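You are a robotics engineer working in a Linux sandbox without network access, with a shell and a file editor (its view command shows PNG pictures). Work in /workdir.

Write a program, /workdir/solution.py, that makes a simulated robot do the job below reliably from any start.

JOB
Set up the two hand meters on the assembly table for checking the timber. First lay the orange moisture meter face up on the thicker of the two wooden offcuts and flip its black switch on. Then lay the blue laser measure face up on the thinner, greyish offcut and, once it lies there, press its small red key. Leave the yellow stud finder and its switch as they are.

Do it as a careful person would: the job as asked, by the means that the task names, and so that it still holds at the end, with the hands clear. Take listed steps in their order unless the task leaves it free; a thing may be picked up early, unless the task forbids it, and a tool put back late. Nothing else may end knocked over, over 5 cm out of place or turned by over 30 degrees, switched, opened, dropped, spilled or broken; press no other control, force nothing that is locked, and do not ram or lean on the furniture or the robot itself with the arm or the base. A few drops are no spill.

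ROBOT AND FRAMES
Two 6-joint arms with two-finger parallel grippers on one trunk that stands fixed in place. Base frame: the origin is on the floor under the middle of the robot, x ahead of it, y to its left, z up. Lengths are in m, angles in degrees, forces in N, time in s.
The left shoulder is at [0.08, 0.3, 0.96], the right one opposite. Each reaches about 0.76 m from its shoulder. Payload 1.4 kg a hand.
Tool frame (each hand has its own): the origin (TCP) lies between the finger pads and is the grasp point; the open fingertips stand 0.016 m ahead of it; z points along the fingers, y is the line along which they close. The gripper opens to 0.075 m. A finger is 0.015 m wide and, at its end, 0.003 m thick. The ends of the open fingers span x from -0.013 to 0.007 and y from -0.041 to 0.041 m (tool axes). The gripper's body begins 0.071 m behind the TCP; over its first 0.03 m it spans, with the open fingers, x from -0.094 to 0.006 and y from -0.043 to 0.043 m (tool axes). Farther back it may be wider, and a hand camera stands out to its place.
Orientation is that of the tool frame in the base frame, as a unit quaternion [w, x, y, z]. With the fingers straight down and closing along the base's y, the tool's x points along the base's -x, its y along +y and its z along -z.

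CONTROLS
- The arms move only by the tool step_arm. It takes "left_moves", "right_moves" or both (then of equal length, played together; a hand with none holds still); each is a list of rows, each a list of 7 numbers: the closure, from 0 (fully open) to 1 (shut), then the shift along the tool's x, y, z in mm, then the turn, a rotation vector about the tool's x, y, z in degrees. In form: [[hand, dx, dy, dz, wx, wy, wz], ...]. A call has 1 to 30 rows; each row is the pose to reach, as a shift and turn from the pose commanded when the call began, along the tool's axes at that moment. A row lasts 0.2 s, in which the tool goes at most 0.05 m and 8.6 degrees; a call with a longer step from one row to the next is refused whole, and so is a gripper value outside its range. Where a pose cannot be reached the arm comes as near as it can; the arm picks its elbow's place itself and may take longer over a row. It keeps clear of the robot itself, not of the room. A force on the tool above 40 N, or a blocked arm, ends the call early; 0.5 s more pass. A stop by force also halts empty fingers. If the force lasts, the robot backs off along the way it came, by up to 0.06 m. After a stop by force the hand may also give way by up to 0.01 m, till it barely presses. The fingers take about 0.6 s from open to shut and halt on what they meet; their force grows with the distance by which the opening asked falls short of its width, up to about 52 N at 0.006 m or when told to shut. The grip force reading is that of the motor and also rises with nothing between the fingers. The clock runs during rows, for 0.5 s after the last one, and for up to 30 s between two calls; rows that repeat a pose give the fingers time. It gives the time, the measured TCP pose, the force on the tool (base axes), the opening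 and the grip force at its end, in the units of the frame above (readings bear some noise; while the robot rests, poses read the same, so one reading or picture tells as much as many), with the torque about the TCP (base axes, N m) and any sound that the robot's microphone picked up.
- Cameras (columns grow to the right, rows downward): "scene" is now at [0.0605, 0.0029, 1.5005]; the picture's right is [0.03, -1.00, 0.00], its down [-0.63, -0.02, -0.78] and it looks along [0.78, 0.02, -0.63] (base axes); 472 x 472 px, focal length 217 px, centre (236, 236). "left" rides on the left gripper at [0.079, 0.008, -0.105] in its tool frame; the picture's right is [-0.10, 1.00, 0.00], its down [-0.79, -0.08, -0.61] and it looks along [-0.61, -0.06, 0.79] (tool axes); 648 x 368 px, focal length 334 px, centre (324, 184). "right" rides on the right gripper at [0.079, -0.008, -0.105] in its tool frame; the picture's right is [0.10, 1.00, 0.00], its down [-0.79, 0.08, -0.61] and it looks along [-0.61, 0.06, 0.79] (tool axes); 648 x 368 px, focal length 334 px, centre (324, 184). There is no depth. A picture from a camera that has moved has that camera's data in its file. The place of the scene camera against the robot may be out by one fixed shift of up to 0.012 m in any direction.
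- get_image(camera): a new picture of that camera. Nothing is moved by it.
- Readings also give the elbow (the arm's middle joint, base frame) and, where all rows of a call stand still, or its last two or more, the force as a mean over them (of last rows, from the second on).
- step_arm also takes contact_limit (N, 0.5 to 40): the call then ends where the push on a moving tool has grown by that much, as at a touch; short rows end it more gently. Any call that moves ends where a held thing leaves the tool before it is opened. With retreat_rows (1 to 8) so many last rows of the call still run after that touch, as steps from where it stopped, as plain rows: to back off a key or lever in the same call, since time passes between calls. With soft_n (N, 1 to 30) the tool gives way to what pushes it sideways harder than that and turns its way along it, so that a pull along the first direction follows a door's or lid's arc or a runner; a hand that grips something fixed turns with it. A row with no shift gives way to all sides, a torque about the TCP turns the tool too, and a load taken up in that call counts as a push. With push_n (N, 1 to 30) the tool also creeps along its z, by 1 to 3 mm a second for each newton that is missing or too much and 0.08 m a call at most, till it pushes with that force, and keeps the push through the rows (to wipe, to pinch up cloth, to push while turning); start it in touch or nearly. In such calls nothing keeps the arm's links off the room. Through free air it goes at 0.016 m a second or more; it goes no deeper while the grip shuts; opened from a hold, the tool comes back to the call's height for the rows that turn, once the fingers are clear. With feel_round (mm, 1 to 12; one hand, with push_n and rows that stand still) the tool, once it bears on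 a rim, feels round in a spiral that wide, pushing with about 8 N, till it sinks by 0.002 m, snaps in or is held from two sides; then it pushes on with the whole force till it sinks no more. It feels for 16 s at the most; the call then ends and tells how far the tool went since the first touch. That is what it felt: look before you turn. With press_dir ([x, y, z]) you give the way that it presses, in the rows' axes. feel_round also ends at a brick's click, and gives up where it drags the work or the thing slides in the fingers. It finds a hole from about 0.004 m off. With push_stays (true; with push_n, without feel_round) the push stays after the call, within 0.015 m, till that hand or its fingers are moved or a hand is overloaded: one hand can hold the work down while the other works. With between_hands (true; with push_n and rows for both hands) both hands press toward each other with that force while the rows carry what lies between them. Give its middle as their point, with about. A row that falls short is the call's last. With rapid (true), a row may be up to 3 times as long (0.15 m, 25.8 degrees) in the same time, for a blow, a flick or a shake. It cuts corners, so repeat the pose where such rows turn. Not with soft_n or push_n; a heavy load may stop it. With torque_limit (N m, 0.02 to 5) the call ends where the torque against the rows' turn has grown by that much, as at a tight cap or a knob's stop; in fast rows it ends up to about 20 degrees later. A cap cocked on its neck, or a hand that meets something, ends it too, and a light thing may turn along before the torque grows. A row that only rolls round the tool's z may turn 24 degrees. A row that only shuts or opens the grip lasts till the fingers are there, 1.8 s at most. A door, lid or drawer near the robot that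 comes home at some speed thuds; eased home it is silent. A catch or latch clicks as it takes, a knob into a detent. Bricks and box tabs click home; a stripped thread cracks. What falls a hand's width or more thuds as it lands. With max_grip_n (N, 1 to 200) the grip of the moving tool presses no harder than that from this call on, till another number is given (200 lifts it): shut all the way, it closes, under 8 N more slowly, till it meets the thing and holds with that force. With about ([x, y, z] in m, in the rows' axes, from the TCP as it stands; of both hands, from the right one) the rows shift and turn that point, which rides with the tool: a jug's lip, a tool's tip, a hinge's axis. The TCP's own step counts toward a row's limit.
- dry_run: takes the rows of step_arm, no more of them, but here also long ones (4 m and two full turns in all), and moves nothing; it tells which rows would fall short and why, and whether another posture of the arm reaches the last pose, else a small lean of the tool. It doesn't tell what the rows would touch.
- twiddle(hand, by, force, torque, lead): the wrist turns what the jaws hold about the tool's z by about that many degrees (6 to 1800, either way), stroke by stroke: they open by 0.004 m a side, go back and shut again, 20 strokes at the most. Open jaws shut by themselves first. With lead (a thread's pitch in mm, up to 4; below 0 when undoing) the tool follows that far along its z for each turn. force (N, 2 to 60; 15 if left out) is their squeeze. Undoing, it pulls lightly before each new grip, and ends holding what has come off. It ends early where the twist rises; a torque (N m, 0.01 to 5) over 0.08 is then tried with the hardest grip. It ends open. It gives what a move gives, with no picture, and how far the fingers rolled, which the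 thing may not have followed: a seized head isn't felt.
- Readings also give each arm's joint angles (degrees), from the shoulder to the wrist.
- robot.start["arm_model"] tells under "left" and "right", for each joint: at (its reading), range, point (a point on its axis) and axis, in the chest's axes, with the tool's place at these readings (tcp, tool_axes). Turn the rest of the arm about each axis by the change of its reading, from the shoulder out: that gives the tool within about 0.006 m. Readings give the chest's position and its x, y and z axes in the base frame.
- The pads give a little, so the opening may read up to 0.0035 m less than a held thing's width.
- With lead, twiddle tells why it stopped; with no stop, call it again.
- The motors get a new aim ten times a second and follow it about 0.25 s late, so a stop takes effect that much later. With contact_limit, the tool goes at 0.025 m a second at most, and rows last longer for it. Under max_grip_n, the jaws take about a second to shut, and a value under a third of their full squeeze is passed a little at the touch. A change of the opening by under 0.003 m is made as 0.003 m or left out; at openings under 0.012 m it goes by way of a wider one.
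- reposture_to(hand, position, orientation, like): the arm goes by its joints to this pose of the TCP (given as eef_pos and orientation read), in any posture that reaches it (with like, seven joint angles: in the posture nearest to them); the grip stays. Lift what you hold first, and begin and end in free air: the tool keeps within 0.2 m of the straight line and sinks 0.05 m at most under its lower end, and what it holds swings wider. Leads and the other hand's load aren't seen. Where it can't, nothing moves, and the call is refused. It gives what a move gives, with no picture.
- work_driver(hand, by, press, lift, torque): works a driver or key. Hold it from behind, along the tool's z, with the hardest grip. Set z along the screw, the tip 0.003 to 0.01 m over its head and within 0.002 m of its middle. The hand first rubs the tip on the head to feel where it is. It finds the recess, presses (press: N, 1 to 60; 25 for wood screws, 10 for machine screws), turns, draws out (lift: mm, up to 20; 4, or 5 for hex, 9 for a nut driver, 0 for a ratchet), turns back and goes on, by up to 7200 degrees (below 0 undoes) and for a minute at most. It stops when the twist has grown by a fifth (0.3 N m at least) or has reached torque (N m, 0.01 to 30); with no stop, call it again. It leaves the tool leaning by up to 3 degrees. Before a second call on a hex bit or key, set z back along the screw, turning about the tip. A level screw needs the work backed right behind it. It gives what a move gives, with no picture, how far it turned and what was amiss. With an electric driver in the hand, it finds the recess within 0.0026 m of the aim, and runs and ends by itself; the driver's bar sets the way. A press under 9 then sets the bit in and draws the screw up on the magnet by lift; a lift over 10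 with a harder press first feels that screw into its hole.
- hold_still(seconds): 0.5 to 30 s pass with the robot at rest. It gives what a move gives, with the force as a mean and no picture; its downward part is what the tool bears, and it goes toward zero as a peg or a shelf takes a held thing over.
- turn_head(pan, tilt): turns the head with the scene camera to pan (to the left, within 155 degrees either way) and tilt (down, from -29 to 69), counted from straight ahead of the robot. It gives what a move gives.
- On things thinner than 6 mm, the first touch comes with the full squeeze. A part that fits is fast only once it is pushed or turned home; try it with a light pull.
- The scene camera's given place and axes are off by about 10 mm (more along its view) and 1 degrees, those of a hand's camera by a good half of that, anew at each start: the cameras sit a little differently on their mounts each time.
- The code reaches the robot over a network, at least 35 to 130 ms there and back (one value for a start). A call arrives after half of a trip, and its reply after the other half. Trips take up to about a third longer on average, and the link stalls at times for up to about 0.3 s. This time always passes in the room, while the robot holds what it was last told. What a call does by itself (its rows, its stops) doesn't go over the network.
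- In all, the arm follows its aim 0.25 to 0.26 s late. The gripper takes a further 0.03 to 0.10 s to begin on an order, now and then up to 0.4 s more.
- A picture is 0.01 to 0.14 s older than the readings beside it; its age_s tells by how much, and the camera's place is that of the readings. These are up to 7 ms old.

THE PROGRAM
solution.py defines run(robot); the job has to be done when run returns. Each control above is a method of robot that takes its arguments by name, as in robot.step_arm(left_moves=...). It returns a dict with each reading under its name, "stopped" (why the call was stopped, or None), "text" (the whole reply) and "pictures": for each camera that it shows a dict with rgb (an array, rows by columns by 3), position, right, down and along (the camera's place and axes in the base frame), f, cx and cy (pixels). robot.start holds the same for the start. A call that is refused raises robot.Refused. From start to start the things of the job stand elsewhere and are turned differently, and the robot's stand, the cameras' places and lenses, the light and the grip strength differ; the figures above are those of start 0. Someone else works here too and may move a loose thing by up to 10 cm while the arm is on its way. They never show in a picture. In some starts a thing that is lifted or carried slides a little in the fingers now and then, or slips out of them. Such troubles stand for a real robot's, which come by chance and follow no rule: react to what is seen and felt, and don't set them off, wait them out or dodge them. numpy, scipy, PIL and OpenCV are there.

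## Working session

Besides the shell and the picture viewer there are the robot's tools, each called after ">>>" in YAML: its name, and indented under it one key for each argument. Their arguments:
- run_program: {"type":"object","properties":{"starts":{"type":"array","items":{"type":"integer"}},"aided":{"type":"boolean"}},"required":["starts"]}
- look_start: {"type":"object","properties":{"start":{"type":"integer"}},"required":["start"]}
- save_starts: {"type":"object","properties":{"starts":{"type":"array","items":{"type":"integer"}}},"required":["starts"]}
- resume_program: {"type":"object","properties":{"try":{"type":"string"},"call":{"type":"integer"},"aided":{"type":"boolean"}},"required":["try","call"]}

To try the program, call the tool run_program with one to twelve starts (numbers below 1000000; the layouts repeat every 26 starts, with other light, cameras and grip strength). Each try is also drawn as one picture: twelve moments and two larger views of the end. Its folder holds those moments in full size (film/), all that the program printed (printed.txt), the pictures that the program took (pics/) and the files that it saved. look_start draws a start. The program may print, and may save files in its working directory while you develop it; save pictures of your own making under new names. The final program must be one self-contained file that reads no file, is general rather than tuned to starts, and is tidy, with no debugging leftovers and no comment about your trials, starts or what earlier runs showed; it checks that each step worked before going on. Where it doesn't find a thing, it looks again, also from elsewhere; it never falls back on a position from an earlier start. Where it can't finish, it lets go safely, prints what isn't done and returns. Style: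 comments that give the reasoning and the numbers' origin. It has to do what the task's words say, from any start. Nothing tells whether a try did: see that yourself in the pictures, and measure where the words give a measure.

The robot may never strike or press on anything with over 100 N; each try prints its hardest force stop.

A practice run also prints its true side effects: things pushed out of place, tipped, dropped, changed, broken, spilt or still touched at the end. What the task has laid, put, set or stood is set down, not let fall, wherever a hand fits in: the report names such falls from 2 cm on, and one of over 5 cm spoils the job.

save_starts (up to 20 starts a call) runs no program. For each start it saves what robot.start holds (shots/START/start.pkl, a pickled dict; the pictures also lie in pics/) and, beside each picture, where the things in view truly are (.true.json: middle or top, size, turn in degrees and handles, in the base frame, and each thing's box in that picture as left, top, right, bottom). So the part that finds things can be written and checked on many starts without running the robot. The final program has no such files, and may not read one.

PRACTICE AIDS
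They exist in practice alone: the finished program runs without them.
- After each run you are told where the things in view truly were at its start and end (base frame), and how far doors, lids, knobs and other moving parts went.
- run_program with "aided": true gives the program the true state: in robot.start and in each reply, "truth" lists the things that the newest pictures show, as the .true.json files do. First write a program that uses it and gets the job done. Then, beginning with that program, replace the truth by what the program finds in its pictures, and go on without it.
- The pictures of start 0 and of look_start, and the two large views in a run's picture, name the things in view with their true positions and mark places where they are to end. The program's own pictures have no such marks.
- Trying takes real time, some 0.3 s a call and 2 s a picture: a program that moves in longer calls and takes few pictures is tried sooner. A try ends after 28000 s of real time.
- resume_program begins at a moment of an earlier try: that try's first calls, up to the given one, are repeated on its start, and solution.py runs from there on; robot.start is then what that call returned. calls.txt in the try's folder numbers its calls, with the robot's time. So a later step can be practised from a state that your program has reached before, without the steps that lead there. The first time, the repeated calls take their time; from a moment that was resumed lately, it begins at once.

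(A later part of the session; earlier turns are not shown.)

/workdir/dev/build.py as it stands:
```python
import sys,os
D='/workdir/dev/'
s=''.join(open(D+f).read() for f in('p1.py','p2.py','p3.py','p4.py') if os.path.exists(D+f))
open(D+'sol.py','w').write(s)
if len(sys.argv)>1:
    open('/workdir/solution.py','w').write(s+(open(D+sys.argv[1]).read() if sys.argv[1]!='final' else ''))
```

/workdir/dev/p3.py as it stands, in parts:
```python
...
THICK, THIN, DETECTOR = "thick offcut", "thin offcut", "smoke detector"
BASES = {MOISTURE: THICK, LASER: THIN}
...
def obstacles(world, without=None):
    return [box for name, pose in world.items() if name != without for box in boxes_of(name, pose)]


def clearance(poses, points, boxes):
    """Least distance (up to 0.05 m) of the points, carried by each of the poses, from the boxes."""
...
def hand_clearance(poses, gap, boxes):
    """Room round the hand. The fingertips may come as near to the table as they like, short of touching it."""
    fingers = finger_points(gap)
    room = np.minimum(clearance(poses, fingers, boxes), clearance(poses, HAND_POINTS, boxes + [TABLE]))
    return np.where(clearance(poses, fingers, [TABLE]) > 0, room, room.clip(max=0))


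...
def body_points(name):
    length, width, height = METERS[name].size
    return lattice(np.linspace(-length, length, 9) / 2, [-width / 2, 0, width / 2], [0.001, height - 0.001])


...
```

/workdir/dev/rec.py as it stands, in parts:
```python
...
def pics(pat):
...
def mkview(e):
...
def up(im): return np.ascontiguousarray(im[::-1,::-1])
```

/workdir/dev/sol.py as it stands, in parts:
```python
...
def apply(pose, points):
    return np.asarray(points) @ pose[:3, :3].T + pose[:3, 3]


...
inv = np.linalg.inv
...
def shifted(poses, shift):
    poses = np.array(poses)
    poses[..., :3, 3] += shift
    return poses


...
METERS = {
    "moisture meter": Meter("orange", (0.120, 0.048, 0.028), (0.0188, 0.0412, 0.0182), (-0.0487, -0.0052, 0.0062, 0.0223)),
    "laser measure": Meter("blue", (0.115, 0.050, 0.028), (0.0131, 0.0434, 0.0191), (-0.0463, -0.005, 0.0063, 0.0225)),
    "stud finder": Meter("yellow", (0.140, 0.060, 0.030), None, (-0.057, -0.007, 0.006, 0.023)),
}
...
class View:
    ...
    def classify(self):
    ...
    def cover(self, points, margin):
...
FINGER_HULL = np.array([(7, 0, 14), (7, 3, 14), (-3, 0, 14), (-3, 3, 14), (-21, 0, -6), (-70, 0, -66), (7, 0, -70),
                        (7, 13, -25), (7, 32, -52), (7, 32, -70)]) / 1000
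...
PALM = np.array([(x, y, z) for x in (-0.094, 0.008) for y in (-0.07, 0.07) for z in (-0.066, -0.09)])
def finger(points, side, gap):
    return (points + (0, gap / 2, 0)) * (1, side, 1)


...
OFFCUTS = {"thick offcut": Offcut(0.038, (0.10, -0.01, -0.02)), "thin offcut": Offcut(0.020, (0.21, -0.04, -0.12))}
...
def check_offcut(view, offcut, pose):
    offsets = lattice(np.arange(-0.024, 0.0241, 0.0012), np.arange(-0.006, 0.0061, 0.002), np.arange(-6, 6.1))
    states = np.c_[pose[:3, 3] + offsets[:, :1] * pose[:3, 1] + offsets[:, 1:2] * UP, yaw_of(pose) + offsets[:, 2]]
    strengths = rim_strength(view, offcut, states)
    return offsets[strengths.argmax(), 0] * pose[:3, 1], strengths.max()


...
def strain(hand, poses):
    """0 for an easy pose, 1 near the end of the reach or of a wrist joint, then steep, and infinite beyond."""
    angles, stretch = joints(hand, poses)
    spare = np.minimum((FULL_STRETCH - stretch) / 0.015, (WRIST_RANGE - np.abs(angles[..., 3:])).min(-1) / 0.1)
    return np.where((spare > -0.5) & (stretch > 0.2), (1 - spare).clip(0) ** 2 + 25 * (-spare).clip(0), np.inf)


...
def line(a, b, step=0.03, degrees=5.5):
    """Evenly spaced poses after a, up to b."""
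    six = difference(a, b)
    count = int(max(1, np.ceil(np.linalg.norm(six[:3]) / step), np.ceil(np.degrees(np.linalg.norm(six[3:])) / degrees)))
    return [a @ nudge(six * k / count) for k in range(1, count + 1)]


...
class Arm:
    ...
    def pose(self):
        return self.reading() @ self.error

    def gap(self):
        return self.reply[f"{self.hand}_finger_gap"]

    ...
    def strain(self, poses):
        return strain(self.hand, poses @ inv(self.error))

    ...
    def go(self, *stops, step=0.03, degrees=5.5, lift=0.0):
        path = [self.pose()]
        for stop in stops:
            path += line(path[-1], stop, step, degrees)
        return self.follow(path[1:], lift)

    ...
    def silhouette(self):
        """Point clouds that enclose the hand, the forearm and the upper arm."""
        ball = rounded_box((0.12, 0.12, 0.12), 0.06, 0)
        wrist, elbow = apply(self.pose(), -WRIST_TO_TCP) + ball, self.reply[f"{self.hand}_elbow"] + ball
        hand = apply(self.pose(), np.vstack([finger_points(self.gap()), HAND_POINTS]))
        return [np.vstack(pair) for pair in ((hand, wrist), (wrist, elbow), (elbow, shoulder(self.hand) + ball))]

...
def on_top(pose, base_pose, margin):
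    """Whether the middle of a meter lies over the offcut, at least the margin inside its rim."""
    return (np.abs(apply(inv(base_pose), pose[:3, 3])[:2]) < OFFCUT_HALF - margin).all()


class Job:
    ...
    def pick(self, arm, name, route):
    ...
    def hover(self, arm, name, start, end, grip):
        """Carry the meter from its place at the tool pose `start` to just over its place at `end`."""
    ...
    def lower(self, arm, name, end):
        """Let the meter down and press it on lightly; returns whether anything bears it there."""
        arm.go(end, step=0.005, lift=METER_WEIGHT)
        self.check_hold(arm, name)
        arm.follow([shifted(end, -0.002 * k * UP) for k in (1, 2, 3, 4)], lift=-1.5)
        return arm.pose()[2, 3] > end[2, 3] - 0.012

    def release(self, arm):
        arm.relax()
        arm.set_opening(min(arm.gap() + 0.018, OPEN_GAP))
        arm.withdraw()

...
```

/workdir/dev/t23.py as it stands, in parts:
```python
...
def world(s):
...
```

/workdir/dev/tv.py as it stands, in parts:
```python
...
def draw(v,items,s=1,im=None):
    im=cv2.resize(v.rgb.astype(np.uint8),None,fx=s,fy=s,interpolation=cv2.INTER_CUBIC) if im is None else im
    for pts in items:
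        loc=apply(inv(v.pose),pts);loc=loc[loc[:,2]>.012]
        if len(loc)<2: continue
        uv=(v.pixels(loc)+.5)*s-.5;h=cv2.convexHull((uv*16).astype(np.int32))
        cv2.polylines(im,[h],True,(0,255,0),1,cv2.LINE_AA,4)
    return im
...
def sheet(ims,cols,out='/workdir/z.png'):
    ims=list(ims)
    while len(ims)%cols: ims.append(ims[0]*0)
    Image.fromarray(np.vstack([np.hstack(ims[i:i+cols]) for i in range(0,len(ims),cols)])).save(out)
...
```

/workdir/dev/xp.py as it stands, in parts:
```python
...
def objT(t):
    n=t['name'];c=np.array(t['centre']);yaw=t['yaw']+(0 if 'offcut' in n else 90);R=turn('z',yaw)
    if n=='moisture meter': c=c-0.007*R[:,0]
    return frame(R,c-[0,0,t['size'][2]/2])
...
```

View /workdir/z.png

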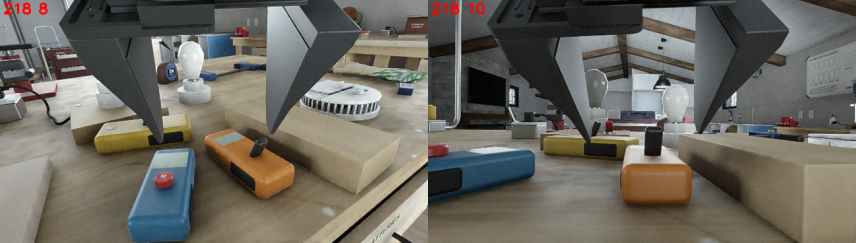

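```bash
cd /workdir/dev && cat > t42.py <<'E'
from rec import *
def show(run,ns):
    start,R=pickle.load(open(glob.glob('/workdir/runs/'+run)[0]+'/rec.pkl','rb'))
    for n,k,kw,r,st in R:
        if n in ns:
            h='left' if 'left_moves' in kw else 'right'
            print(n,k,np.array(kw.get(h+'_moves',[[0]]))[-1],'\n  ',r[h+'_joint angles'],r[h+'_eef_pos'],r[h+'_ft_force'],[l for l in r['text'].split('\n') if not l.startswith(('left_','right_','chest','head','t:','truth'))][:3])
if __name__=='__main__': show(sys.argv[1],[int(x) for x in sys.argv[2:]])
E
python3 t42.py 023_start219 20 21 22 | cut -c1-600; python3 t42.py 023_start220 59 60 61 76| cut -c1-600; grep -B3 "#59 r\|#74 r\|#20 r go<pick" ../runs/023_start2{19,20}/log.txt | grep -v fit | cut -c1-170; grep "plan " ../runs/023_start2{19,20}/log.txt | cut -c30-170
```

```text
20 step_arm [ 0.    -5.631 -0.303 73.206 -0.228  1.512  0.751] 
   [46.8, 54.6, 0.0, 47.8, 39.6, 127.7, 41.1] [0.5275, 0.0822, 0.9229] [-1.1, -0.3, 0.0] ["right joints allow a turn about the tool's z of: [70.0, -160.0]"]
21 step_arm [ 0.48 -0.    0.    0.   -0.    0.    0.  ] 
   [46.7, 54.6, 0.0, 47.9, 38.9, 127.7, 40.7] [0.5291, 0.0831, 0.9233] [0.2, 1.8, 2.0] ["right joints allow a turn about the tool's z of: [70.0, -160.0]"]
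22 step_arm [  0.48  -40.92    4.171 -60.743  -0.029  -1.349   1.054] 
   [48.5, 53.3, 0.0, 40.0, 51.3, 127.9, 42.7] [0.5052, 0.0845, 0.9631] [0.2, -0.5, -4.1] ["right joints allow a turn about the tool's z of: [70.0, -20.0]"]
59 step_arm [ 0.    -1.815  2.16  67.335  1.201 -0.296 -1.372] 
   [26.2, 51.6, 0.0, 53.0, 26.8, 81.6, -9.4] [0.6176, -0.006, 0.9292] [-7.3, -3.8, -1.6] ["right joints allow a turn about the tool's z of: [130.0, -110.0]"]
60 step_arm [ 0.453  0.    -0.     0.    -0.    -0.    -0.   ] 
   [26.2, 52.0, 0.0, 52.1, 27.8, 81.6, -9.4] [0.6171, -0.006, 0.9292] [-7.7, -4.3, -0.5] ["right joints allow a turn about the tool's z of: [130.0, -110.0]"]
61 step_arm [  0.453 -31.069  -4.725 -32.746   0.087  -3.225  -0.86 ] 
   [26.0, 51.0, 0.0, 51.4, 31.4, 81.5, -9.7] [0.6102, -0.0125, 0.9359] [-0.3, 0.4, -4.2] ["right joints allow a turn about the tool's z of: [130.0, -110.0]"]
76 step_arm [  0.453 -32.579  -4.894 -33.532   0.13   -3.426  -0.904] 
   [25.9, 51.6, 0.0, 49.0, 31.7, 81.0, -10.0] [0.6156, -0.0093, 0.9443] [7.6, 4.0, -0.3] ["right joints allow a turn about the tool's z of: [130.0, -110.0]"]
../runs/023_start219/log.txt-    look (0.536 0.081 0.900 y-6 up 0) T[0.545 0.078 0.914 y-7 t0] E [ 0.   0.  -1.8] [-2.4 -0.6 -0. ]
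../runs/023_start219/log.txt:      #20 r go<pick n6 lift 0.0 miss [1.1 0.1 2.1] D 0.494 gap 75.1
--
../runs/023_start219/log.txt-    look (0.576 -0.108 0.938 y9 up 0) T[0.585 -0.110 0.952 y8 t0] E [ 0.   0.  -2.5] [-1.7  0.7  0. ]
../runs/023_start219/log.txt-  LEVER -25.0 None -0.0
../runs/023_start219/log.txt-  >> work_lever
../runs/023_start219/log.txt:      #59 r travel<line_up n5 lift 0.0 miss [2.4 0.9 2.2] D 0.486 gap 74.8
--
../runs/023_start219/log.txt-      #71 r work_lever<f n11 lift -8.0 miss [-1.8 -2.5 -1.8] D 0.503 gap 13.3
../runs/023_start219/log.txt-      #72 r relax<work_lever n3 lift 0.0 miss [ 0.3 -0.1  2.3] D 0.504 gap 13.3
../runs/023_start219/log.txt-      #73 grip 34 -> 34.5
../runs/023_start219/log.txt:      #74 r go<withdraw n3 lift 0.0 miss [1.  1.6 2.1] D 0.508 gap 34.5
--
../runs/023_start220/log.txt-      #57 r travel<line_up n5 lift 0.0 miss [-0.1 -0.9 -1.8] D 0.463 gap 74.4
../runs/023_start220/log.txt-    look (0.626 -0.000 0.900 y-141 up 0) T[0.627 -0.005 0.914 y-142 t0] E [  0.    0.  -10.1] [-0.6  3.1 -0. ]
../runs/023_start220/log.txt:      #59 r go<pick n6 lift 0.0 miss [-0.1  0.5  0.1] D 0.486 gap 74.4
--
../runs/023_start220/log.txt-      #72 r travel<line_up n5 lift 0.0 miss [ 0.6 -1.5  0. ] D 0.466 gap 74.7
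../runs/023_start220/log.txt-    look (0.622 -0.004 0.900 y-141 up 0) T[0.622 -0.008 0.914 y-142 t0] E [  0.    0.  -10.4] [-0.6  3.   0. ]
../runs/023_start220/log.txt:      #74 r go<pick n6 lift 0.0 miss [-0.1 -0.2  2.5] D 0.492 gap 74.7
  plan cost 3.8 right grip [ 0.  0. 19.] tilt 52 lean 0 skew 0 open 75 goal (0.595 -0.116 0.938 y10 up 0)
  plan cost 2.4 right grip [ 0.  0. 19.] tilt 46 lean 0 skew 0 open 75 goal (0.570 -0.118 0.938 y10 up 0)
  plan cost 4.3 right grip [-10.   0.  19.] tilt 52 lean 0 skew 0 open 75 goal (0.570 -0.118 0.938 y10 up 0)
  plan cost 4.0 right grip [-10.   0.  19.] tilt 52 lean 0 skew 0 open 75 goal (0.568 -0.117 0.938 y10 up 0)
  plan cost 4.5 right grip [-10.   0.  19.] tilt 52 lean 0 skew 0 open 75 goal (0.569 -0.116 0.938 y10 up 0)
  plan cost 3.9 right grip [-10.   0.  19.] tilt 52 lean 0 skew 0 open 75 goal (0.570 -0.118 0.938 y10 up 0)
  plan cost 2.0 left grip [ 0.  0. 19.] tilt -34 lean 0 skew 0 open 75 goal (0.622 0.336 0.920 y-180 up 0)
  plan cost 2.1 left grip [ 0.  0. 19.] tilt -34 lean 0 skew 0 open 75 goal (0.627 0.326 0.920 y-180 up 0)
  plan cost 5.0 right grip [10.  0. 19.] tilt -40 lean 0 skew 0 open 75 goal (0.651 -0.266 0.938 y-177 up 0)
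  plan cost 2.0 right grip [ 0.  0. 19.] tilt -40 lean 0 skew 0 open 75 goal (0.640 -0.248 0.938 y-177 up 0)
  plan cost 10.2 right grip [10.  0. 19.] tilt -46 lean 0 skew 0 open 75 goal (0.530 0.056 0.900 y-165 up 0)
  plan cost 10.2 right grip [10.  0. 19.] tilt -46 lean 0 skew 0 open 75 goal (0.559 0.050 0.900 y180 up 0)
  plan cost 10.1 right grip [ 0.  0. 19.] tilt -46 lean 0 skew 0 open 75 goal (0.534 0.024 0.900 y180 up 0)
  plan cost 10.0 right grip [ 0.  0. 19.] tilt -46 lean 0 skew 0 open 75 goal (0.534 0.026 0.900 y180 up 0)
  plan cost 1.9 left grip [ 0.  0. 19.] tilt -34 lean 0 skew 0 open 75 goal (0.597 0.186 0.920 y150 up 0)
  plan cost 2.1 left grip [ 0.  0. 19.] tilt -40 lean 0 skew 0 open 75 goal (0.596 0.173 0.920 y150 up 0)
```

```bash
cd /workdir/dev && cat > t43.py <<'E'
from rec import *
for e in pics('02[0-3]_*'):
    if 'relocate' in e['who'][-3:] and e['cam']!='scene':
        P=e['arm']['pose']
        c=[(np.linalg.norm(np.array(e['tr'][n]['centre'])-P[:3,3]),n) for n in BASES if n in e['tr']]
        if not c: continue
        n=min(c)[1];t=e['tr'][n]
        print(e['run'][-3:],e['n'],n[0],((np.array(t['centre'])-P[:3,3])*1000).round(),t.get('tilt'),end=' | ')
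print();print(t)
E
python3 t43.py; sed -n 1,25p tv.py | cut -c1-200
```

```text
204 17 m [38. -3. -5.] 2 | 204 76 l [ 7.  2. -5.] 1 | 205 15 m [20.  2. -7.] 2 | 205 62 l [ 3.  0. -4.] 1 | 206 17 m [ 6.  3. -4.] 1 | 206 66 l [12. -2. -1.] 3 | 207 24 m [ 7. -0. -6.] 2 | 207 64 l [ 1. -0. -3.] 1 | 204 15 m [27. -1. -5.] 2 | 208 15 m [23. -5. -9.] 1 | 208 65 l [ 0. -1. -6.] 2 | 209 15 m [ 24. -14. -11.] 2 | 209 57 l [-1.  1. -5.] 2 | 210 27 m [ -0.   2. -14.] 2 | 210 77 l [ 7. -4. -5.] 2 | 211 15 m [-7.  1. -5.] 1 | 211 87 l [ 2.  0. -9.] 4 | 212 15 m [ 8.  5. -2.] 3 | 212 49 m [-6.  1. -7.] 3 | 213 15 m [ 3.  0. -4.] 1 | 213 40 m [15. -2. -5.] 1 | 213 88 l [-0. -2. -4.] 7 | 214 15 m [-9.  3. -3.] 1 | 214 75 l [ 1.  1. -3.] 1 | 215 17 m [ 9. -1. -7.] 2 | 215 78 l [-3. -3. -3.] 2 | 216 17 m [-7.  1. -7.] 2 | 216 68 l [ 9. -0. -3.] 0 | 217 15 m [ 9.  1. -5.] 1 | 217 57 l [ 8. -6. -7.] 2 | 218 26 m [ 11.  11. -16.] 2 | 218 82 l [ 0. -0. -6.] 2 | 219 39 m [21.  5. -7.] 3 | 219 89 l [-2. -3. -5.] 1 | 220 15 m [-7. -1. -6.] 1 | 220 98 l [-1.  0. -2.] 2 | 
{'name': 'laser measure', 'centre': [0.587, 0.183, 0.954], 'size': [0.05, 0.115, 0.028], 'yaw': 62.0, 'tilt': 2, 'foot_top_z': [0.938, 0.969]}
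from vision import *
import pickle,glob,sys,time
from PIL import Image
np.set_printoptions(precision=4,suppress=True,linewidth=170)
def objT(t):
    n=t['name'];c=np.array(t['centre']);yaw=t['yaw']+(0 if 'offcut' in n else 90)
    R=turn('z',yaw)
    if n=='moisture meter': c=c-0.007*R[:,0]
    return frame(R,c-[0,0,t['size'][2]/2])
def readT(l,h):
    q=l[h+'_orientation'];return frame(Rotation.from_quat([q[1],q[2],q[3],q[0]]).as_matrix(),l[h+'_eef_pos'])
def draw(v,items,s=1,im=None):
    im=cv2.resize(v.rgb.astype(np.uint8),None,fx=s,fy=s,interpolation=cv2.INTER_CUBIC) if im is None else im
    for pts in items:
        loc=apply(inv(v.pose),pts);loc=loc[loc[:,2]>.012]
        if len(loc)<2: continue
        uv=(v.pixels(loc)+.5)*s-.5;h=cv2.convexHull((uv*16).astype(np.int32))
        cv2.polylines(im,[h],True,(0,255,0),1,cv2.LINE_AA,4)
    return im
def parts(n,P,lean=-25):
    m=METERS[n];o=[m.hull]+([m.display] if m.display is not None else [])
    eye=0
    o+=m.panels
    if n=='laser measure':o.append(key_points())
    if n=='moisture meter':o.append(lever_points(lean))
```

```bash
cd /workdir && sed -n '/#13 r/,/#41 r/p' runs/023_start213/log.txt | grep -v "fit #" | cut -c1-140 | sed 's/  */ /g' | head -42; cd dev; python3 - <<'E'
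from rec import *
ims=[]
for e in pics('023_start213'):
    if e['n'] in (15,17,20):
        v=mkview(e);W=e['world']
        T=objT(e['tr'][THICK]);T[2,3]=.9
        if e['cam']=='scene':
            im=draw(v,[apply(W[THICK],OFFCUTS[THICK].hull)],3)[480:900,620:1160]
        else: im=up(draw(v,[apply(W[THICK],OFFCUTS[THICK].hull)]))
        ims.append(cv2.resize(im,(540,380)))
sheet(ims,3)
E
```

```text
 #13 r go<hover n5 lift 1.3 miss [-3.1 0.4 -4.8] D 0.496 gap 47.7
 #14 r go<hover n8 lift 1.3 miss [-0.6 2.8 -5.3] D 0.417 gap 47.7
 CHECK #15 q 0.26 [ -2.1 -13. ] (0.561 -0.278 0.900 y171 up 0) T[0.633 -0.332 0.919 y173 t0]
 #16 r go<relocate n1 lift 1.3 miss [-0.7 2.8 -5.3] D 0.417 gap 47.7
 #18 r go<hover n1 lift 1.3 miss [-0.6 2.6 -5.2] D 0.417 gap 47.7
 #19 r go<hover n8 lift 1.3 miss [-0.4 -0.7 -1.6] D 0.499 gap 47.7
 follow2 q 0.23 [96.1 12. ]
 #21 r go<hover n1 lift 1.3 miss [ 0.1 0.1 -5.8] D 0.498 gap 47.7
 #22 r go<hover n6 lift 1.3 miss [ 2.8 -1.6 1.1] D 0.492 gap 47.7
 >> lower
 #23 r go<lower n5 lift 1.3 miss [ 0.6 1.4 -0.6] D 0.485 gap 47.7
 #24 r lower<f n4 lift -1.5 miss [ 4.5 -0.5 5.8] D 0.482 gap 47.7
 #25 r relax<release n3 lift 0.0 miss [ 1. -0. 1.1] D 0.482 gap 47.7
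 #26 grip 66 -> 65.7
 #27 r go<withdraw n4 lift 0.0 miss [-2.1 -1.3 -1.3] D 0.466 gap 65.7
 #28 r travel<park n7 lift 0.0 miss [-1.5 -0.6 1.1] D 0.426 gap 65.7
 #29 r park<survey n10 lift 0.0 miss [-0.7 2.9 -0.9] D 0.393 gap 74.7
 follow1 q 0.70 [0. 0.]
 follow1 q 0.72 [-30.6 -77.1]
SURVEY #31 shift [-48.1 28.1 0. ] 
 thin (0.497 0.154 0.900 y109 up 0) T[0.508 0.136 0.910 y-72 t0] 
 thick (0.626 -0.343 0.900 y171 up 0) T[0.633 -0.332 0.919 y173 t0] 
 moist (0.661 -0.258 0.900 y164 up 0) T[0.653 -0.251 0.914 y163 t0] 
 laser (0.514 -0.027 0.900 y20 up 0) T[0.523 -0.040 0.914 y22 t0] 
 stud (0.533 0.434 0.900 y-87 up 0) T[0.745 -0.165 0.915 y87 t0] 
 smoke (0.606 -0.493 0.900 y0 up 0) T[0.610 -0.472 0.918 y0 t0]
 plan cost 3.0 right grip [20. 0. 19.] tilt -40 lean 0 skew 0 open 62 goal (0.626 -0.343 0.938 y171 up 0)
 #32 r travel<come_up n15 lift 0.0 miss [-0. 0.4 -3.6] D 0.482 gap 74.7
 look (0.659 -0.250 0.900 y165 up 0) T[0.653 -0.251 0.914 y163 t0] E [ 0. -0. -4.2] [1. 0.5 0. ]
 plan cost 3.3 right grip [20. 0. 19.] tilt -40 lean 0 skew 0 open 62 goal (0.624 -0.335 0.938 y171 up 0)
 >> pick
 #34 r travel<line_up n5 lift 0.0 miss [-1.5 0.9 -4.5] D 0.469 gap 61.5
 look (0.658 -0.250 0.900 y164 up 0) T[0.653 -0.251 0.914 y163 t0] E [-0. 0. -3.8] [0.2 0.2 0. ]
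 #36 r go<pick n6 lift 0.0 miss [ 0.4 0.3 -0.7] D 0.482 gap 61.5
 #37 grip 39 -> 47.7
 #38 r go<hover n5 lift 1.3 miss [-1. -0.3 -4.3] D 0.492 gap 47.7
 #39 r go<hover n5 lift 1.3 miss [-0.9 1.1 -5.9] D 0.462 gap 47.7
 CHECK #40 q 0.78 [0.2 1.2] (0.624 -0.336 0.900 y171 up 0) T[0.633 -0.332 0.919 y173 t0]
 >> lower
 #41 r go<lower n4 lift 1.3 miss [ 1.9 0.6 -0.9] D 0.458 gap 47.7
```

View /workdir/z.png

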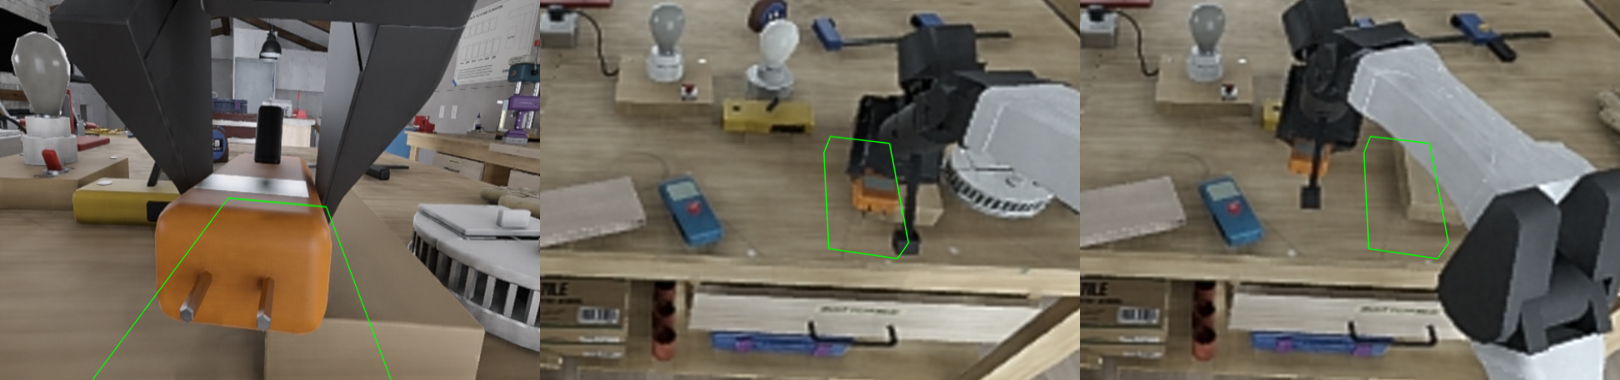

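```bash
cd /workdir/dev && cat dbg.py > hov.py && cat >> hov.py <<'E'

_HV = []
def _reloc(self, arm, name, route):
    base, grip = BASES[name], route.grip
    self.pick(arm, name, route)
    start, goal = self.world[name] @ route.pick, route.goal
    self.hover(arm, name, start, goal @ grip, grip)
    rng = np.random.default_rng(int(abs(start[0, 3]) * 1e5))
    over = arm.pose(); over[2, 3] = (goal @ grip)[2, 3] + 0.02
    if on_top(goal, self.world[base], 0):
        n = 0
        for k in range(60):
            a, d = rng.uniform(0, 2 * np.pi), rng.uniform(.03, .1) * (n > 0)
            sh = np.array([d * np.cos(a), d * np.sin(a), 0])
            P = shifted(over, sh)
            held = apply(inv(grip), body_points(name))
            path = np.array(line(arm.pose(), P, .02))
            if not arm.strain(P) < 8 or clearance(path, held, obstacles(self.world, name)).min() < .012 or hand_clearance(path, .05, obstacles(self.world, name)).min() < .008 or (P @ inv(grip))[0, 3] < self.front + .03: continue
            arm.go(P, step=.02, lift=1.8)
            view = arm.view()
            sc = self.robot.get_image(camera='scene')['pictures']['scene'] if n < 4 else None
            _HV.append(dict(name=name, shift=sh, n=_N[0], grip=grip, world=dict(self.world), pose=arm.pose(), mount=arm.mount, gap=arm.gap(), pic=_REC[-2 if sc else -1][3]['pictures'][arm.hand], scene=sc, scene_shift=self.scene_shift.copy(), sil=[p for x in self.arms for p in x.silhouette()], portraits=dict(self.portraits), tr=dict(_TR)))
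            n += 1
            if n == 10: break
        _pk.dump(_HV, open('hov.pkl', 'wb'))
        arm.go(over, step=.02, lift=1.8)
    self.lower(arm, name, goal @ grip)
    self.world[name] = arm.pose() @ inv(grip)
    self.release(arm)
    if on_top(goal, self.world[base], 0): self.operated.add(name)
Job.relocate = _reloc
E
python3 build.py hov.py
```

```text
(no output)
```

>>> run_program:
  starts: [221,222,223,224,225,226]
  aided: true

```text
start 221: the program ran to its end; ended at 172 s after 101 calls; force stops 0; side effects: none; picture: runs/024_start221/film.png
truly, at the start (base frame, m): moisture meter middle [0.51, 0.096, 0.914], turned 53.0 degrees; stud offcut middle [0.551, -0.06, 0.919], turned -173.0 degrees; moisture meter switch middle [0.536, 0.077, 0.939], turned to -0.0 degrees (shut 0.0, open 50.0); laser measure middle [0.469, 0.245, 0.914], turned 178.0 degrees; floor plank offcut middle [0.658, 0.354, 0.91], turned -175.0 degrees; stud finder middle [0.704, 0.139, 0.915], turned -168.0 degrees; smoke detector test button middle [0.578, -0.218, 0.94], slid to -0.0 (shut 0.0, open 0.004); smoke detector middle [0.61, -0.218, 0.918], turned -90.0 degrees; wire nut middle [0.536, -0.287, 0.687], turned -73.0 degrees; wire nut middle [0.537, -0.325, 0.687], turned -104.0 degrees; nine volt battery middle [0.571, -0.481, 0.908], turned -70.0 degrees; smoke detector battery cover middle [0.634, -0.218, 0.939], turned to -0.0 degrees (shut 0.0, open 110.0); dry cell middle [0.557, -0.166, 0.681], turned -89.0 degrees; batteries drawer middle [0.654, -0.2, 0.7], slid to 0.0 (shut 0.0, open 0.34); dry cell middle [0.558, -0.093, 0.681], turned -87.0 degrees; dry cell middle [0.558, -0.023, 0.681], turned -86.0 degrees
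truly, at the end (base frame, m): moisture meter middle [0.521, -0.054, 0.952], turned 84.0 degrees; stud offcut middle [0.551, -0.06, 0.919], turned -174.0 degrees; moisture meter switch middle [0.553, -0.057, 0.977], turned to -0.0 degrees (shut 0.0, open 50.0); laser measure middle [0.644, 0.35, 0.934], turned -88.0 degrees; floor plank offcut middle [0.658, 0.354, 0.91], turned -175.0 degrees; laser measure m button middle [0.632, 0.349, 0.952], slid to -0.0 (shut 0.0, open 0.004); stud finder middle [0.704, 0.139, 0.915], turned -168.0 degrees; nine volt battery middle [0.571, -0.481, 0.908], turned -70.0 degrees; dust cloth middle [0.624, 0.549, 0.902], its own corners [[0.494, 0.666, 0.901], [0.505, 0.427, 0.902], [0.747, 0.437, 0.901], [0.735, 0.672, 0.901]], 100% lying open; smoke detector test button middle [0.578, -0.218, 0.94], slid to -0.0 (shut 0.0, open 0.004); smoke detector middle [0.61, -0.218, 0.918], turned -90.0 degrees
truly, parts that move: moisture meter switch turns from 0 (shut) to 50 (open) degrees: -0 at the start, -0 to -0 on the way, -0 at the end; smoke detector test button slides from 0 (shut) to 4 (open) mm: -0 at the start, -0 to -0 on the way, -0 at the end; smoke detector battery cover turns from 0 (shut) to 110 (open) degrees: -0 at the start, -0 to -0 on the way, -0 at the end; batteries drawer slides from 0 (shut) to 340 (open) mm: 0 at the start, 0 to 0 on the way, 0 at the end; bulb test board switch turns from 0 (shut) to 50 (open) degrees: -0 at the start, -0 to -0 on the way, -0 at the end; stud finder switch turns from 0 (shut) to 50 (open) degrees: -0 at the start, -0 to -0 on the way, -0 at the end; laser measure m button slides from 0 (shut) to 4 (open) mm: -0 at the start, -0 to -0 on the way, -0 at the end; tag printer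 print button slides from 0 (shut) to 4 (open) mm: -0 at the start, -0 to -0 on the way, -0 at the end
Setback: the moisture meter has been moved.

start 222: the program ran to its end; ended at 220 s after 125 calls; force stops 0; side effects: none; picture: runs/024_start222/film.png
truly, at the start (base frame, m): moisture meter middle [0.617, 0.046, 0.914], turned -90.0 degrees; stud offcut middle [0.676, -0.068, 0.919], turned 0.0 degrees; laser measure middle [0.559, 0.139, 0.914], turned 130.0 degrees; floor plank offcut middle [0.65, 0.328, 0.91], turned -159.0 degrees; stud finder middle [0.733, 0.19, 0.915], turned -82.0 degrees; smoke detector test button middle [0.628, -0.234, 0.94], slid to -0.0 (shut 0.0, open 0.004); smoke detector middle [0.66, -0.234, 0.918], turned -90.0 degrees; smoke detector battery cover middle [0.684, -0.234, 0.939], turned to -0.0 degrees (shut 0.0, open 110.0); batteries drawer middle [0.704, -0.2, 0.7], slid to 0.0 (shut 0.0, open 0.34); dust cloth middle [0.674, 0.549, 0.902], its own corners [[0.544, 0.666, 0.901], [0.555, 0.427, 0.902], [0.797, 0.437, 0.901], [0.785, 0.672, 0.901]], 100% lying open; dry cell middle [0.639, -0.022, 0.681], turned -90.0 degrees
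truly, at the end (base frame, m): moisture meter middle [0.641, -0.066, 0.952], turned -80.0 degrees; stud offcut middle [0.676, -0.068, 0.919], turned 0.0 degrees; laser measure middle [0.648, 0.316, 0.934], turned 113.0 degrees; floor plank offcut middle [0.65, 0.328, 0.91], turned -159.0 degrees; laser measure m button middle [0.659, 0.321, 0.952], slid to -0.0 (shut 0.0, open 0.004); stud finder middle [0.733, 0.19, 0.915], turned -82.0 degrees; nine volt battery middle [0.621, -0.481, 0.908], turned -70.0 degrees; dust cloth middle [0.674, 0.549, 0.902], its own corners [[0.544, 0.666, 0.901], [0.555, 0.427, 0.902], [0.797, 0.437, 0.901], [0.785, 0.672, 0.901]], 100% lying open
truly, parts that move: smoke detector test button slides from 0 (shut) to 4 (open) mm: -0 at the start, -0 to -0 on the way, -0 at the end; smoke detector battery cover turns from 0 (shut) to 110 (open) degrees: -0 at the start, -0 to -0 on the way, -0 at the end; batteries drawer slides from 0 (shut) to 340 (open) mm: 0 at the start, 0 to 0 on the way, 0 at the end; moisture meter switch turns from 0 (shut) to 50 (open) degrees: -0 at the start, -0 to -0 on the way, -0 at the end; laser measure m button slides from 0 (shut) to 4 (open) mm: -0 at the start, -0 to -0 on the way, -0 at the end; stud finder switch turns from 0 (shut) to 50 (open) degrees: -0 at the start, -0 to -0 on the way, -0 at the end; bulb test board switch turns from 0 (shut) to 50 (open) degrees: -0 at the start, -0 to -0 on the way, -0 at the end; tag printer cover turns from 0 (shut) to 90 (open) degrees: -0 at the start, -0 to -0 on the way, -0 at the end
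Setback: the fingers did not get the moisture meter.

start 223: the program ran to its end; ended at 147 s after 96 calls; force stops 0; side effects: none; picture: runs/024_start223/film.png
truly, at the start (base frame, m): moisture meter middle [0.639, 0.038, 0.914], turned 108.0 degrees; stud offcut middle [0.63, -0.075, 0.919], turned 0.0 degrees; laser measure middle [0.57, 0.217, 0.914], turned 92.0 degrees; floor plank offcut middle [0.683, 0.356, 0.91], turned 174.0 degrees; stud finder middle [0.748, 0.181, 0.915], turned -157.0 degrees; smoke detector middle [0.66, -0.225, 0.918], turned -90.0 degrees; smoke detector battery cover middle [0.684, -0.225, 0.939], turned to -0.0 degrees (shut 0.0, open 110.0); batteries drawer middle [0.704, -0.2, 0.7], slid to 0.0 (shut 0.0, open 0.34); dust cloth middle [0.674, 0.549, 0.902], its own corners [[0.544, 0.666, 0.901], [0.555, 0.427, 0.902], [0.797, 0.437, 0.901], [0.785, 0.672, 0.901]], 100% lying open; dry cell middle [0.639, -0.022, 0.681], turned -90.0 degrees
truly, at the end (base frame, m): moisture meter middle [0.597, -0.074, 0.952], turned 98.0 degrees; stud offcut middle [0.63, -0.075, 0.919], turned 0.0 degrees; laser measure middle [0.67, 0.351, 0.934], turned 86.0 degrees; floor plank offcut middle [0.683, 0.356, 0.91], turned 174.0 degrees; laser measure m button middle [0.682, 0.35, 0.952], slid to -0.0 (shut 0.0, open 0.004); stud finder middle [0.748, 0.181, 0.915], turned -157.0 degrees; nine volt battery middle [0.621, -0.481, 0.908], turned -70.0 degrees
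truly, parts that move: smoke detector battery cover turns from 0 (shut) to 110 (open) degrees: -0 at the start, -0 to -0 on the way, -0 at the end; batteries drawer slides from 0 (shut) to 340 (open) mm: 0 at the start, 0 to 0 on the way, 0 at the end; moisture meter switch turns from 0 (shut) to 50 (open) degrees: -0 at the start, -0 to -0 on the way, -0 at the end; laser measure m button slides from 0 (shut) to 4 (open) mm: -0 at the start, -0 to -0 on the way, -0 at the end; bulb test board switch turns from 0 (shut) to 50 (open) degrees: -0 at the start, -0 to -0 on the way, -0 at the end; stud finder switch turns from 0 (shut) to 50 (open) degrees: -0 at the start, -0 to -0 on the way, -0 at the end; smoke detector test button slides from 0 (shut) to 4 (open) mm: -0 at the start, -0 to -0 on the way, -0 at the end; tag printer print button slides from 0 (shut) to 4 (open) mm: -0 at the start, -0 to -0 on the way, -0 at the end

start 224: the program ran to its end; ended at 144 s after 91 calls; force stops 0; side effects: none; picture: runs/024_start224/film.png
truly, at the start (base frame, m): moisture meter middle [0.567, 0.073, 0.914], turned -90.0 degrees; stud offcut middle [0.663, -0.033, 0.919], turned 177.0 degrees; laser measure middle [0.559, 0.152, 0.914], turned -75.0 degrees; floor plank offcut middle [0.577, 0.29, 0.91], turned -169.0 degrees; stud finder middle [0.69, 0.136, 0.915], turned 174.0 degrees; smoke detector test button middle [0.578, -0.207, 0.94], slid to -0.0 (shut 0.0, open 0.004); smoke detector middle [0.61, -0.207, 0.918], turned -90.0 degrees; smoke detector battery cover middle [0.634, -0.207, 0.939], turned to -0.0 degrees (shut 0.0, open 110.0); dry cell middle [0.557, -0.166, 0.681], turned -89.0 degrees; batteries drawer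 middle [0.654, -0.2, 0.7], slid to 0.0 (shut 0.0, open 0.34); dry cell middle [0.558, -0.093, 0.681], turned -87.0 degrees; dust cloth middle [0.624, 0.549, 0.902], its own corners [[0.494, 0.666, 0.901], [0.505, 0.427, 0.902], [0.747, 0.437, 0.901], [0.735, 0.672, 0.901]], 100% lying open; dry cell middle [0.558, -0.023, 0.681], turned -86.0 degrees
truly, at the end (base frame, m): moisture meter middle [0.64, -0.025, 0.952], turned -80.0 degrees; stud offcut middle [0.663, -0.033, 0.919], turned 177.0 degrees; laser measure middle [0.57, 0.287, 0.934], turned -80.0 degrees; floor plank offcut middle [0.577, 0.29, 0.91], turned -169.0 degrees; laser measure m button middle [0.558, 0.285, 0.952], slid to -0.0 (shut 0.0, open 0.004); stud finder middle [0.69, 0.136, 0.915], turned 174.0 degrees; nine volt battery middle [0.571, -0.481, 0.908], turned -70.0 degrees; dust cloth middle [0.624, 0.549, 0.902], its own corners [[0.494, 0.666, 0.901], [0.505, 0.427, 0.902], [0.747, 0.437, 0.901], [0.735, 0.672, 0.901]], 100% lying open; smoke detector test button middle [0.578, -0.207, 0.94], slid to -0.0 (shut 0.0, open 0.004)
truly, parts that move: smoke detector test button slides from 0 (shut) to 4 (open) mm: -0 at the start, -0 to -0 on the way, -0 at the end; smoke detector battery cover turns from 0 (shut) to 110 (open) degrees: -0 at the start, -0 to -0 on the way, -0 at the end; batteries drawer slides from 0 (shut) to 340 (open) mm: 0 at the start, 0 to 0 on the way, 0 at the end; moisture meter switch turns from 0 (shut) to 50 (open) degrees: -0 at the start, -0 to -0 on the way, -0 at the end; laser measure m button slides from 0 (shut) to 4 (open) mm: -0 at the start, -0 to -0 on the way, -0 at the end; stud finder switch turns from 0 (shut) to 50 (open) degrees: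 -0 at the start, -0 to -0 on the way, -0 at the end; bulb test board switch turns from 0 (shut) to 50 (open) degrees: -0 at the start, -0 to -0 on the way, -0 at the end; tag printer print button slides from 0 (shut) to 4 (open) mm: -0 at the start, -0 to -0 on the way, -0 at the end

start 225: the program ran to its end; ended at 147 s after 91 calls; force stops 0; side effects: none; picture: runs/024_start225/film.png
truly, at the start (base frame, m): moisture meter middle [0.491, 0.026, 0.914], turned 0.0 degrees; stud offcut middle [0.569, -0.126, 0.919], turned 177.0 degrees; laser measure middle [0.509, 0.139, 0.914], turned -82.0 degrees; floor plank offcut middle [0.569, 0.28, 0.91], turned -150.0 degrees; stud finder middle [0.652, 0.044, 0.915], turned 31.0 degrees; smoke detector middle [0.61, -0.269, 0.918], turned -90.0 degrees; smoke detector battery cover middle [0.634, -0.269, 0.939], turned to -0.0 degrees (shut 0.0, open 110.0); wire nut middle [0.536, -0.337, 0.687], turned -73.0 degrees; dry cell middle [0.557, -0.216, 0.681], turned -89.0 degrees; nine volt battery middle [0.571, -0.531, 0.908], turned -70.0 degrees; batteries drawer middle [0.654, -0.25, 0.7], slid to 0.0 (shut 0.0, open 0.34); dry cell middle [0.558, -0.073, 0.681], turned -86.0 degrees; dust cloth middle [0.624, 0.499, 0.902], its own corners [[0.494, 0.616, 0.901], [0.505, 0.377, 0.902], [0.747, 0.387, 0.901], [0.735, 0.622, 0.901]], 100% lying open
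truly, at the end (base frame, m): moisture meter middle [0.582, -0.124, 0.952], turned -88.0 degrees; stud offcut middle [0.569, -0.126, 0.919], turned 177.0 degrees; laser measure middle [0.57, 0.271, 0.934], turned -60.0 degrees; floor plank offcut middle [0.569, 0.28, 0.91], turned -150.0 degrees; laser measure m button middle [0.559, 0.265, 0.952], slid to -0.0 (shut 0.0, open 0.004); stud finder middle [0.652, 0.044, 0.915], turned 31.0 degrees; nine volt battery middle [0.571, -0.531, 0.908], turned -70.0 degrees; dust cloth middle [0.624, 0.499, 0.902], its own corners [[0.494, 0.616, 0.901], [0.505, 0.377, 0.902], [0.747, 0.387, 0.901], [0.735, 0.622, 0.901]], 100% lying open; smoke detector middle [0.61, -0.269, 0.918], turned -90.0 degrees; smoke detector battery cover middle [0.634, -0.269, 0.939], turned to -0.0 degrees (shut 0.0, open 110.0)
truly, parts that move: smoke detector battery cover turns from 0 (shut) to 110 (open) degrees: -0 at the start, -0 to -0 on the way, -0 at the end; batteries drawer slides from 0 (shut) to 340 (open) mm: 0 at the start, 0 to 0 on the way, 0 at the end; moisture meter switch turns from 0 (shut) to 50 (open) degrees: -0 at the start, -0 to -0 on the way, -0 at the end; laser measure m button slides from 0 (shut) to 4 (open) mm: -0 at the start, -0 to -0 on the way, -0 at the end; stud finder switch turns from 0 (shut) to 50 (open) degrees: -0 at the start, -0 to -0 on the way, -0 at the end; smoke detector test button slides from 0 (shut) to 4 (open) mm: -0 at the start, -0 to -0 on the way, -0 at the end; bulb test board switch turns from 0 (shut) to 50 (open) degrees: -0 at the start, -0 to -0 on the way, -0 at the end; tag printer print button slides from 0 (shut) to 4 (open) mm: -0 at the start, -0 to -0 on the way,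 -0 at the end

start 226: the program ran to its end; ended at 146 s after 93 calls; force stops 0; side effects: none; picture: runs/024_start226/film.png
truly, at the start (base frame, m): moisture meter middle [0.527, 0.078, 0.914], turned 93.0 degrees; stud offcut middle [0.58, -0.043, 0.919], turned 0.0 degrees; moisture meter switch middle [0.559, 0.079, 0.939], turned to -0.0 degrees (shut 0.0, open 50.0); laser measure middle [0.545, 0.184, 0.914], turned -120.0 degrees; floor plank offcut middle [0.54, 0.335, 0.91], turned 164.0 degrees; stud finder middle [0.725, 0.203, 0.915], turned -11.0 degrees; smoke detector test button middle [0.578, -0.193, 0.94], slid to -0.0 (shut 0.0, open 0.004); smoke detector middle [0.61, -0.193, 0.918], turned -90.0 degrees; wire nut middle [0.536, -0.287, 0.687], turned -73.0 degrees; wire nut middle [0.537, -0.325, 0.687], turned -104.0 degrees; nine volt battery middle [0.571, -0.481, 0.908], turned -70.0 degrees; smoke detector battery cover middle [0.634, -0.193, 0.939], turned to -0.0 degrees (shut 0.0, open 110.0); dry cell middle [0.557, -0.166, 0.681], turned -89.0 degrees; dry cell middle [0.558, -0.093, 0.681], turned -87.0 degrees; batteries drawer middle [0.654, -0.2, 0.7], slid to 0.0 (shut 0.0, open 0.34); dry cell middle [0.558, -0.023, 0.681], turned -86.0 degrees
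truly, at the end (base frame, m): moisture meter middle [0.564, -0.049, 0.952], turned 102.0 degrees; stud offcut middle [0.58, -0.043, 0.919], turned 0.0 degrees; moisture meter switch middle [0.595, -0.043, 0.977], turned to 0.0 degrees (shut 0.0, open 50.0); laser measure middle [0.539, 0.348, 0.934], turned -108.0 degrees; floor plank offcut middle [0.54, 0.335, 0.91], turned 164.0 degrees; laser measure m button middle [0.527, 0.351, 0.952], slid to -0.0 (shut 0.0, open 0.004); stud finder middle [0.725, 0.203, 0.915], turned -11.0 degrees; nine volt battery middle [0.571, -0.481, 0.908], turned -70.0 degrees; dust cloth middle [0.624, 0.549, 0.902], its own corners [[0.494, 0.666, 0.901], [0.505, 0.427, 0.902], [0.747, 0.437, 0.901], [0.735, 0.672, 0.901]], 100% lying open; smoke detector test button middle [0.578, -0.193, 0.94], slid to -0.0 (shut 0.0, open 0.004)
truly, parts that move: moisture meter switch turns from 0 (shut) to 50 (open) degrees: -0 at the start, -0 to -0 on the way, 0 at the end; smoke detector test button slides from 0 (shut) to 4 (open) mm: -0 at the start, -0 to -0 on the way, -0 at the end; smoke detector battery cover turns from 0 (shut) to 110 (open) degrees: -0 at the start, -0 to -0 on the way, -0 at the end; batteries drawer slides from 0 (shut) to 340 (open) mm: 0 at the start, 0 to 0 on the way, 0 at the end; laser measure m button slides from 0 (shut) to 4 (open) mm: -0 at the start, -0 to -0 on the way, -0 at the end; stud finder switch turns from 0 (shut) to 50 (open) degrees: -0 at the start, -0 to -0 on the way, -0 at the end; bulb test board switch turns from 0 (shut) to 50 (open) degrees: -0 at the start, -0 to -0 on the way, -0 at the end; tag printer cover turns from 0 (shut) to 90 (open) degrees: -0 at the start, -0 to -0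 on the way, -0 at the end
```

```bash
cd /workdir/dev && python3 build.py dbg.py; grep -B7 -A8 SETBACK ../runs/024_start222/log.txt | cut -c1-150 | sed 's/  */ /g'; cat > hv.py <<'E'
from rec import *
def samples():
    out=[]
    for f in sorted(glob.glob('/workdir/runs/024_*/hov.pkl')):
        for h in pickle.load(open(f,'rb')):
            h['run']=f.split('/')[-2][-3:];out.append(h)
    return out
def hview(h):
    v=View(h['pic'],h['pose']@h['mount'])
    for p in(finger(FINGER_HULL,-1,h['gap']),finger(FINGER_HULL,1,h['gap']),PALM): v.cover(apply(h['pose'],p),3)
    v.classify();v.cover(apply(h['pose']@inv(h['grip']),METERS[h['name']].hull),8)
    return v
if __name__=='__main__':
    last=None
    for h in samples():
        b=BASES[h['name']];P=h['world'][b];v=hview(h)
        s,q=check_offcut(v,OFFCUTS[b],shifted(P,h['shift']))
        l=(h['shift']@P[:3,:3]*1000)*np.sign(P[0,0])
        if (h['run'],b)!=last: print('\n',h['run'],b[:5],end=' ')
        last=(h['run'],b)
        print('(%d,%d)%.2f'%(l[0],l[1],q),end=' ')
E
python3 hv.py
```

```text
 look (0.608 0.049 0.900 y-1 up 0) T[0.617 0.046 0.914 y0 t0] E [ 0. -0. -3.9] [-1.4 0.8 0. ]
 #13 r go<line_up n2 lift 0.0 miss [ 1. -0.3 0.1] D 0.475 gap 75.0
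 fit #14 q 0.75 seen 1.00 (0.606 0.047 0.897 y-5 up 7)
 look (0.613 0.049 0.900 y-5 up 0) T[0.617 0.046 0.914 y0 t0] E [ 0. 0. -10.] [-0.4 -6.3 -0. ]
 #15 r go<line_up n2 lift 0.0 miss [-14.9 -15.4 -42.2] D 0.514 gap 75.0
 #16 r go<pick n7 lift 0.0 miss [-12.8 -9.7 -8.8] D 0.515 gap 75.0
 #17 grip 39 -> 38.9
SETBACK #17 the fingers did not get the moisture meter T[0.617 0.046 0.914 y0 t0] T[0.559 0.139 0.914 y-140 t0]
 #18 r go<withdraw n4 lift 0.0 miss [-2.8 -0.6 -3.7] D 0.496 gap 38.9
 #19 r travel<park n10 lift 0.0 miss [-1.8 -2.6 1.7] D 0.451 gap 38.9
 #20 r park<survey n15 lift 0.0 miss [ 1.3 -4.5 -2.8] D 0.415 gap 75.0
 follow1 q 0.81 [0. 0.]
 follow1 q 0.83 [0. 0.]
SURVEY #22 shift [-9. 16.7 0. ] 
 thin (0.646 0.321 0.900 y21 up 0) T[0.650 0.328 0.910 y-159 t0] 
 thick (0.677 -0.064 0.900 y179 up 0) T[0.676 -0.068 0.919 y0 t0] 

 221 thick (0,0)0.63 (40,70)0.38 (24,70)0.40 (-29,8)0.53 (-8,92)0.30 (-41,8)0.46 (-15,32)0.59 (9,33)0.59 (2,74)0.38 (-22,21)0.47 
 221 thin  (0,0)0.74 (21,-26)0.48 (-4,-34)0.30 (-35,-92)0.38 (-26,-61)0.29 (-5,40)0.38 (-17,-63)0.35 (-47,-63)0.33 (10,-57)0.41 (11,-48)0.33 
 222 thick (0,0)0.45 (-40,-35)0.53 (-96,-12)0.42 (-14,34)0.29 (-36,-17)0.40 (-17,-39)0.72 (-51,30)0.24 (-47,49)0.27 (-55,64)0.41 (-82,-52)0.42 
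 222 thin  (0,0)0.76 (-78,42)0.41 (62,61)0.25 (-25,-29)0.29 (-15,-35)0.25 (-37,49)0.44 (-55,-52)0.36 (-43,-38)0.32 (20,44)0.47 (-57,24)0.59 
 223 thick (0,0)0.42 (-24,-19)0.50 (-31,-36)0.50 (-4,51)0.27 (74,-6)0.68 (-11,78)0.45 (-23,-25)0.52 (34,-33)0.71 (-25,48)0.34 (54,28)0.46 
 223 thin  (0,0)0.76 (-61,12)0.66 (-27,-57)0.28 (-10,-94)0.25 (-72,36)0.40 (-85,28)0.43 (-85,23)0.58 (-85,8)0.64 (21,-50)0.25 (16,-57)0.30 
 224 thick (0,0)0.77 (-5,-50)0.66 (-64,8)0.45 (8,-31)0.70 (-74,34)0.32 (-35,-22)0.67 (-28,10)0.57 (-27,37)0.30 (-72,-25)0.52 (-8,34)0.41 
 224 thin  (0,0)0.72 (40,40)0.33 (-87,-24)0.23 (37,-2)0.73 (27,86)0.65 (-41,25)0.36 (35,46)0.27 (-48,-8)0.61 (-1,66)0.39 (-46,11)0.56 
 225 thick (0,0)0.78 (-53,15)0.47 (6,-34)0.34 (-31,79)0.33 (-1,41)0.36 (49,-53)0.33 (1,45)0.35 (-67,5)0.39 (18,-26)0.58 (-53,-6)0.59 
 225 thin  (0,0)0.58 (-42,20)0.36 (-9,-44)0.33 (-37,40)0.29 (20,50)0.26 (6,65)0.29 (-35,-62)0.24 (-37,37)0.27 (10,30)0.28 (-7,-36)0.28 
 226 thick (0,0)0.66 (31,1)0.70 (-43,22)0.38 (65,46)0.34 (-51,-4)0.46 (25,-44)0.66 (30,0)0.69 (-16,-27)0.66 (7,50)0.37 (31,61)0.36 
 226 thin  (0,0)0.40 (52,-12)0.74 (-54,-3)0.57 (-55,73)0.39 (35,-62)0.18 (4,31)0.36 (-5,35)0.36 (-18,-40)0.31 (46,-5)0.62 (-53,-19)0.45 
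```

```bash
cd /workdir/dev && cat > t44.py <<'E'
from hv import *
S=[h for h in samples() if not h['shift'].any()]
ims=[]
for h in S:
    v=hview(h);b=BASES[h['name']]
    im=up(draw(v,[apply(h['world'][b],OFFCUTS[b].hull[OFFCUTS[b].hull[:,2]>.01])]))
    ims.append(cv2.resize(im,None,fx=.62,fy=.62,interpolation=cv2.INTER_AREA))
sheet(ims[0::2]+ims[1::2],3)
E
python3 t44.py
```

```text
(no output)
```

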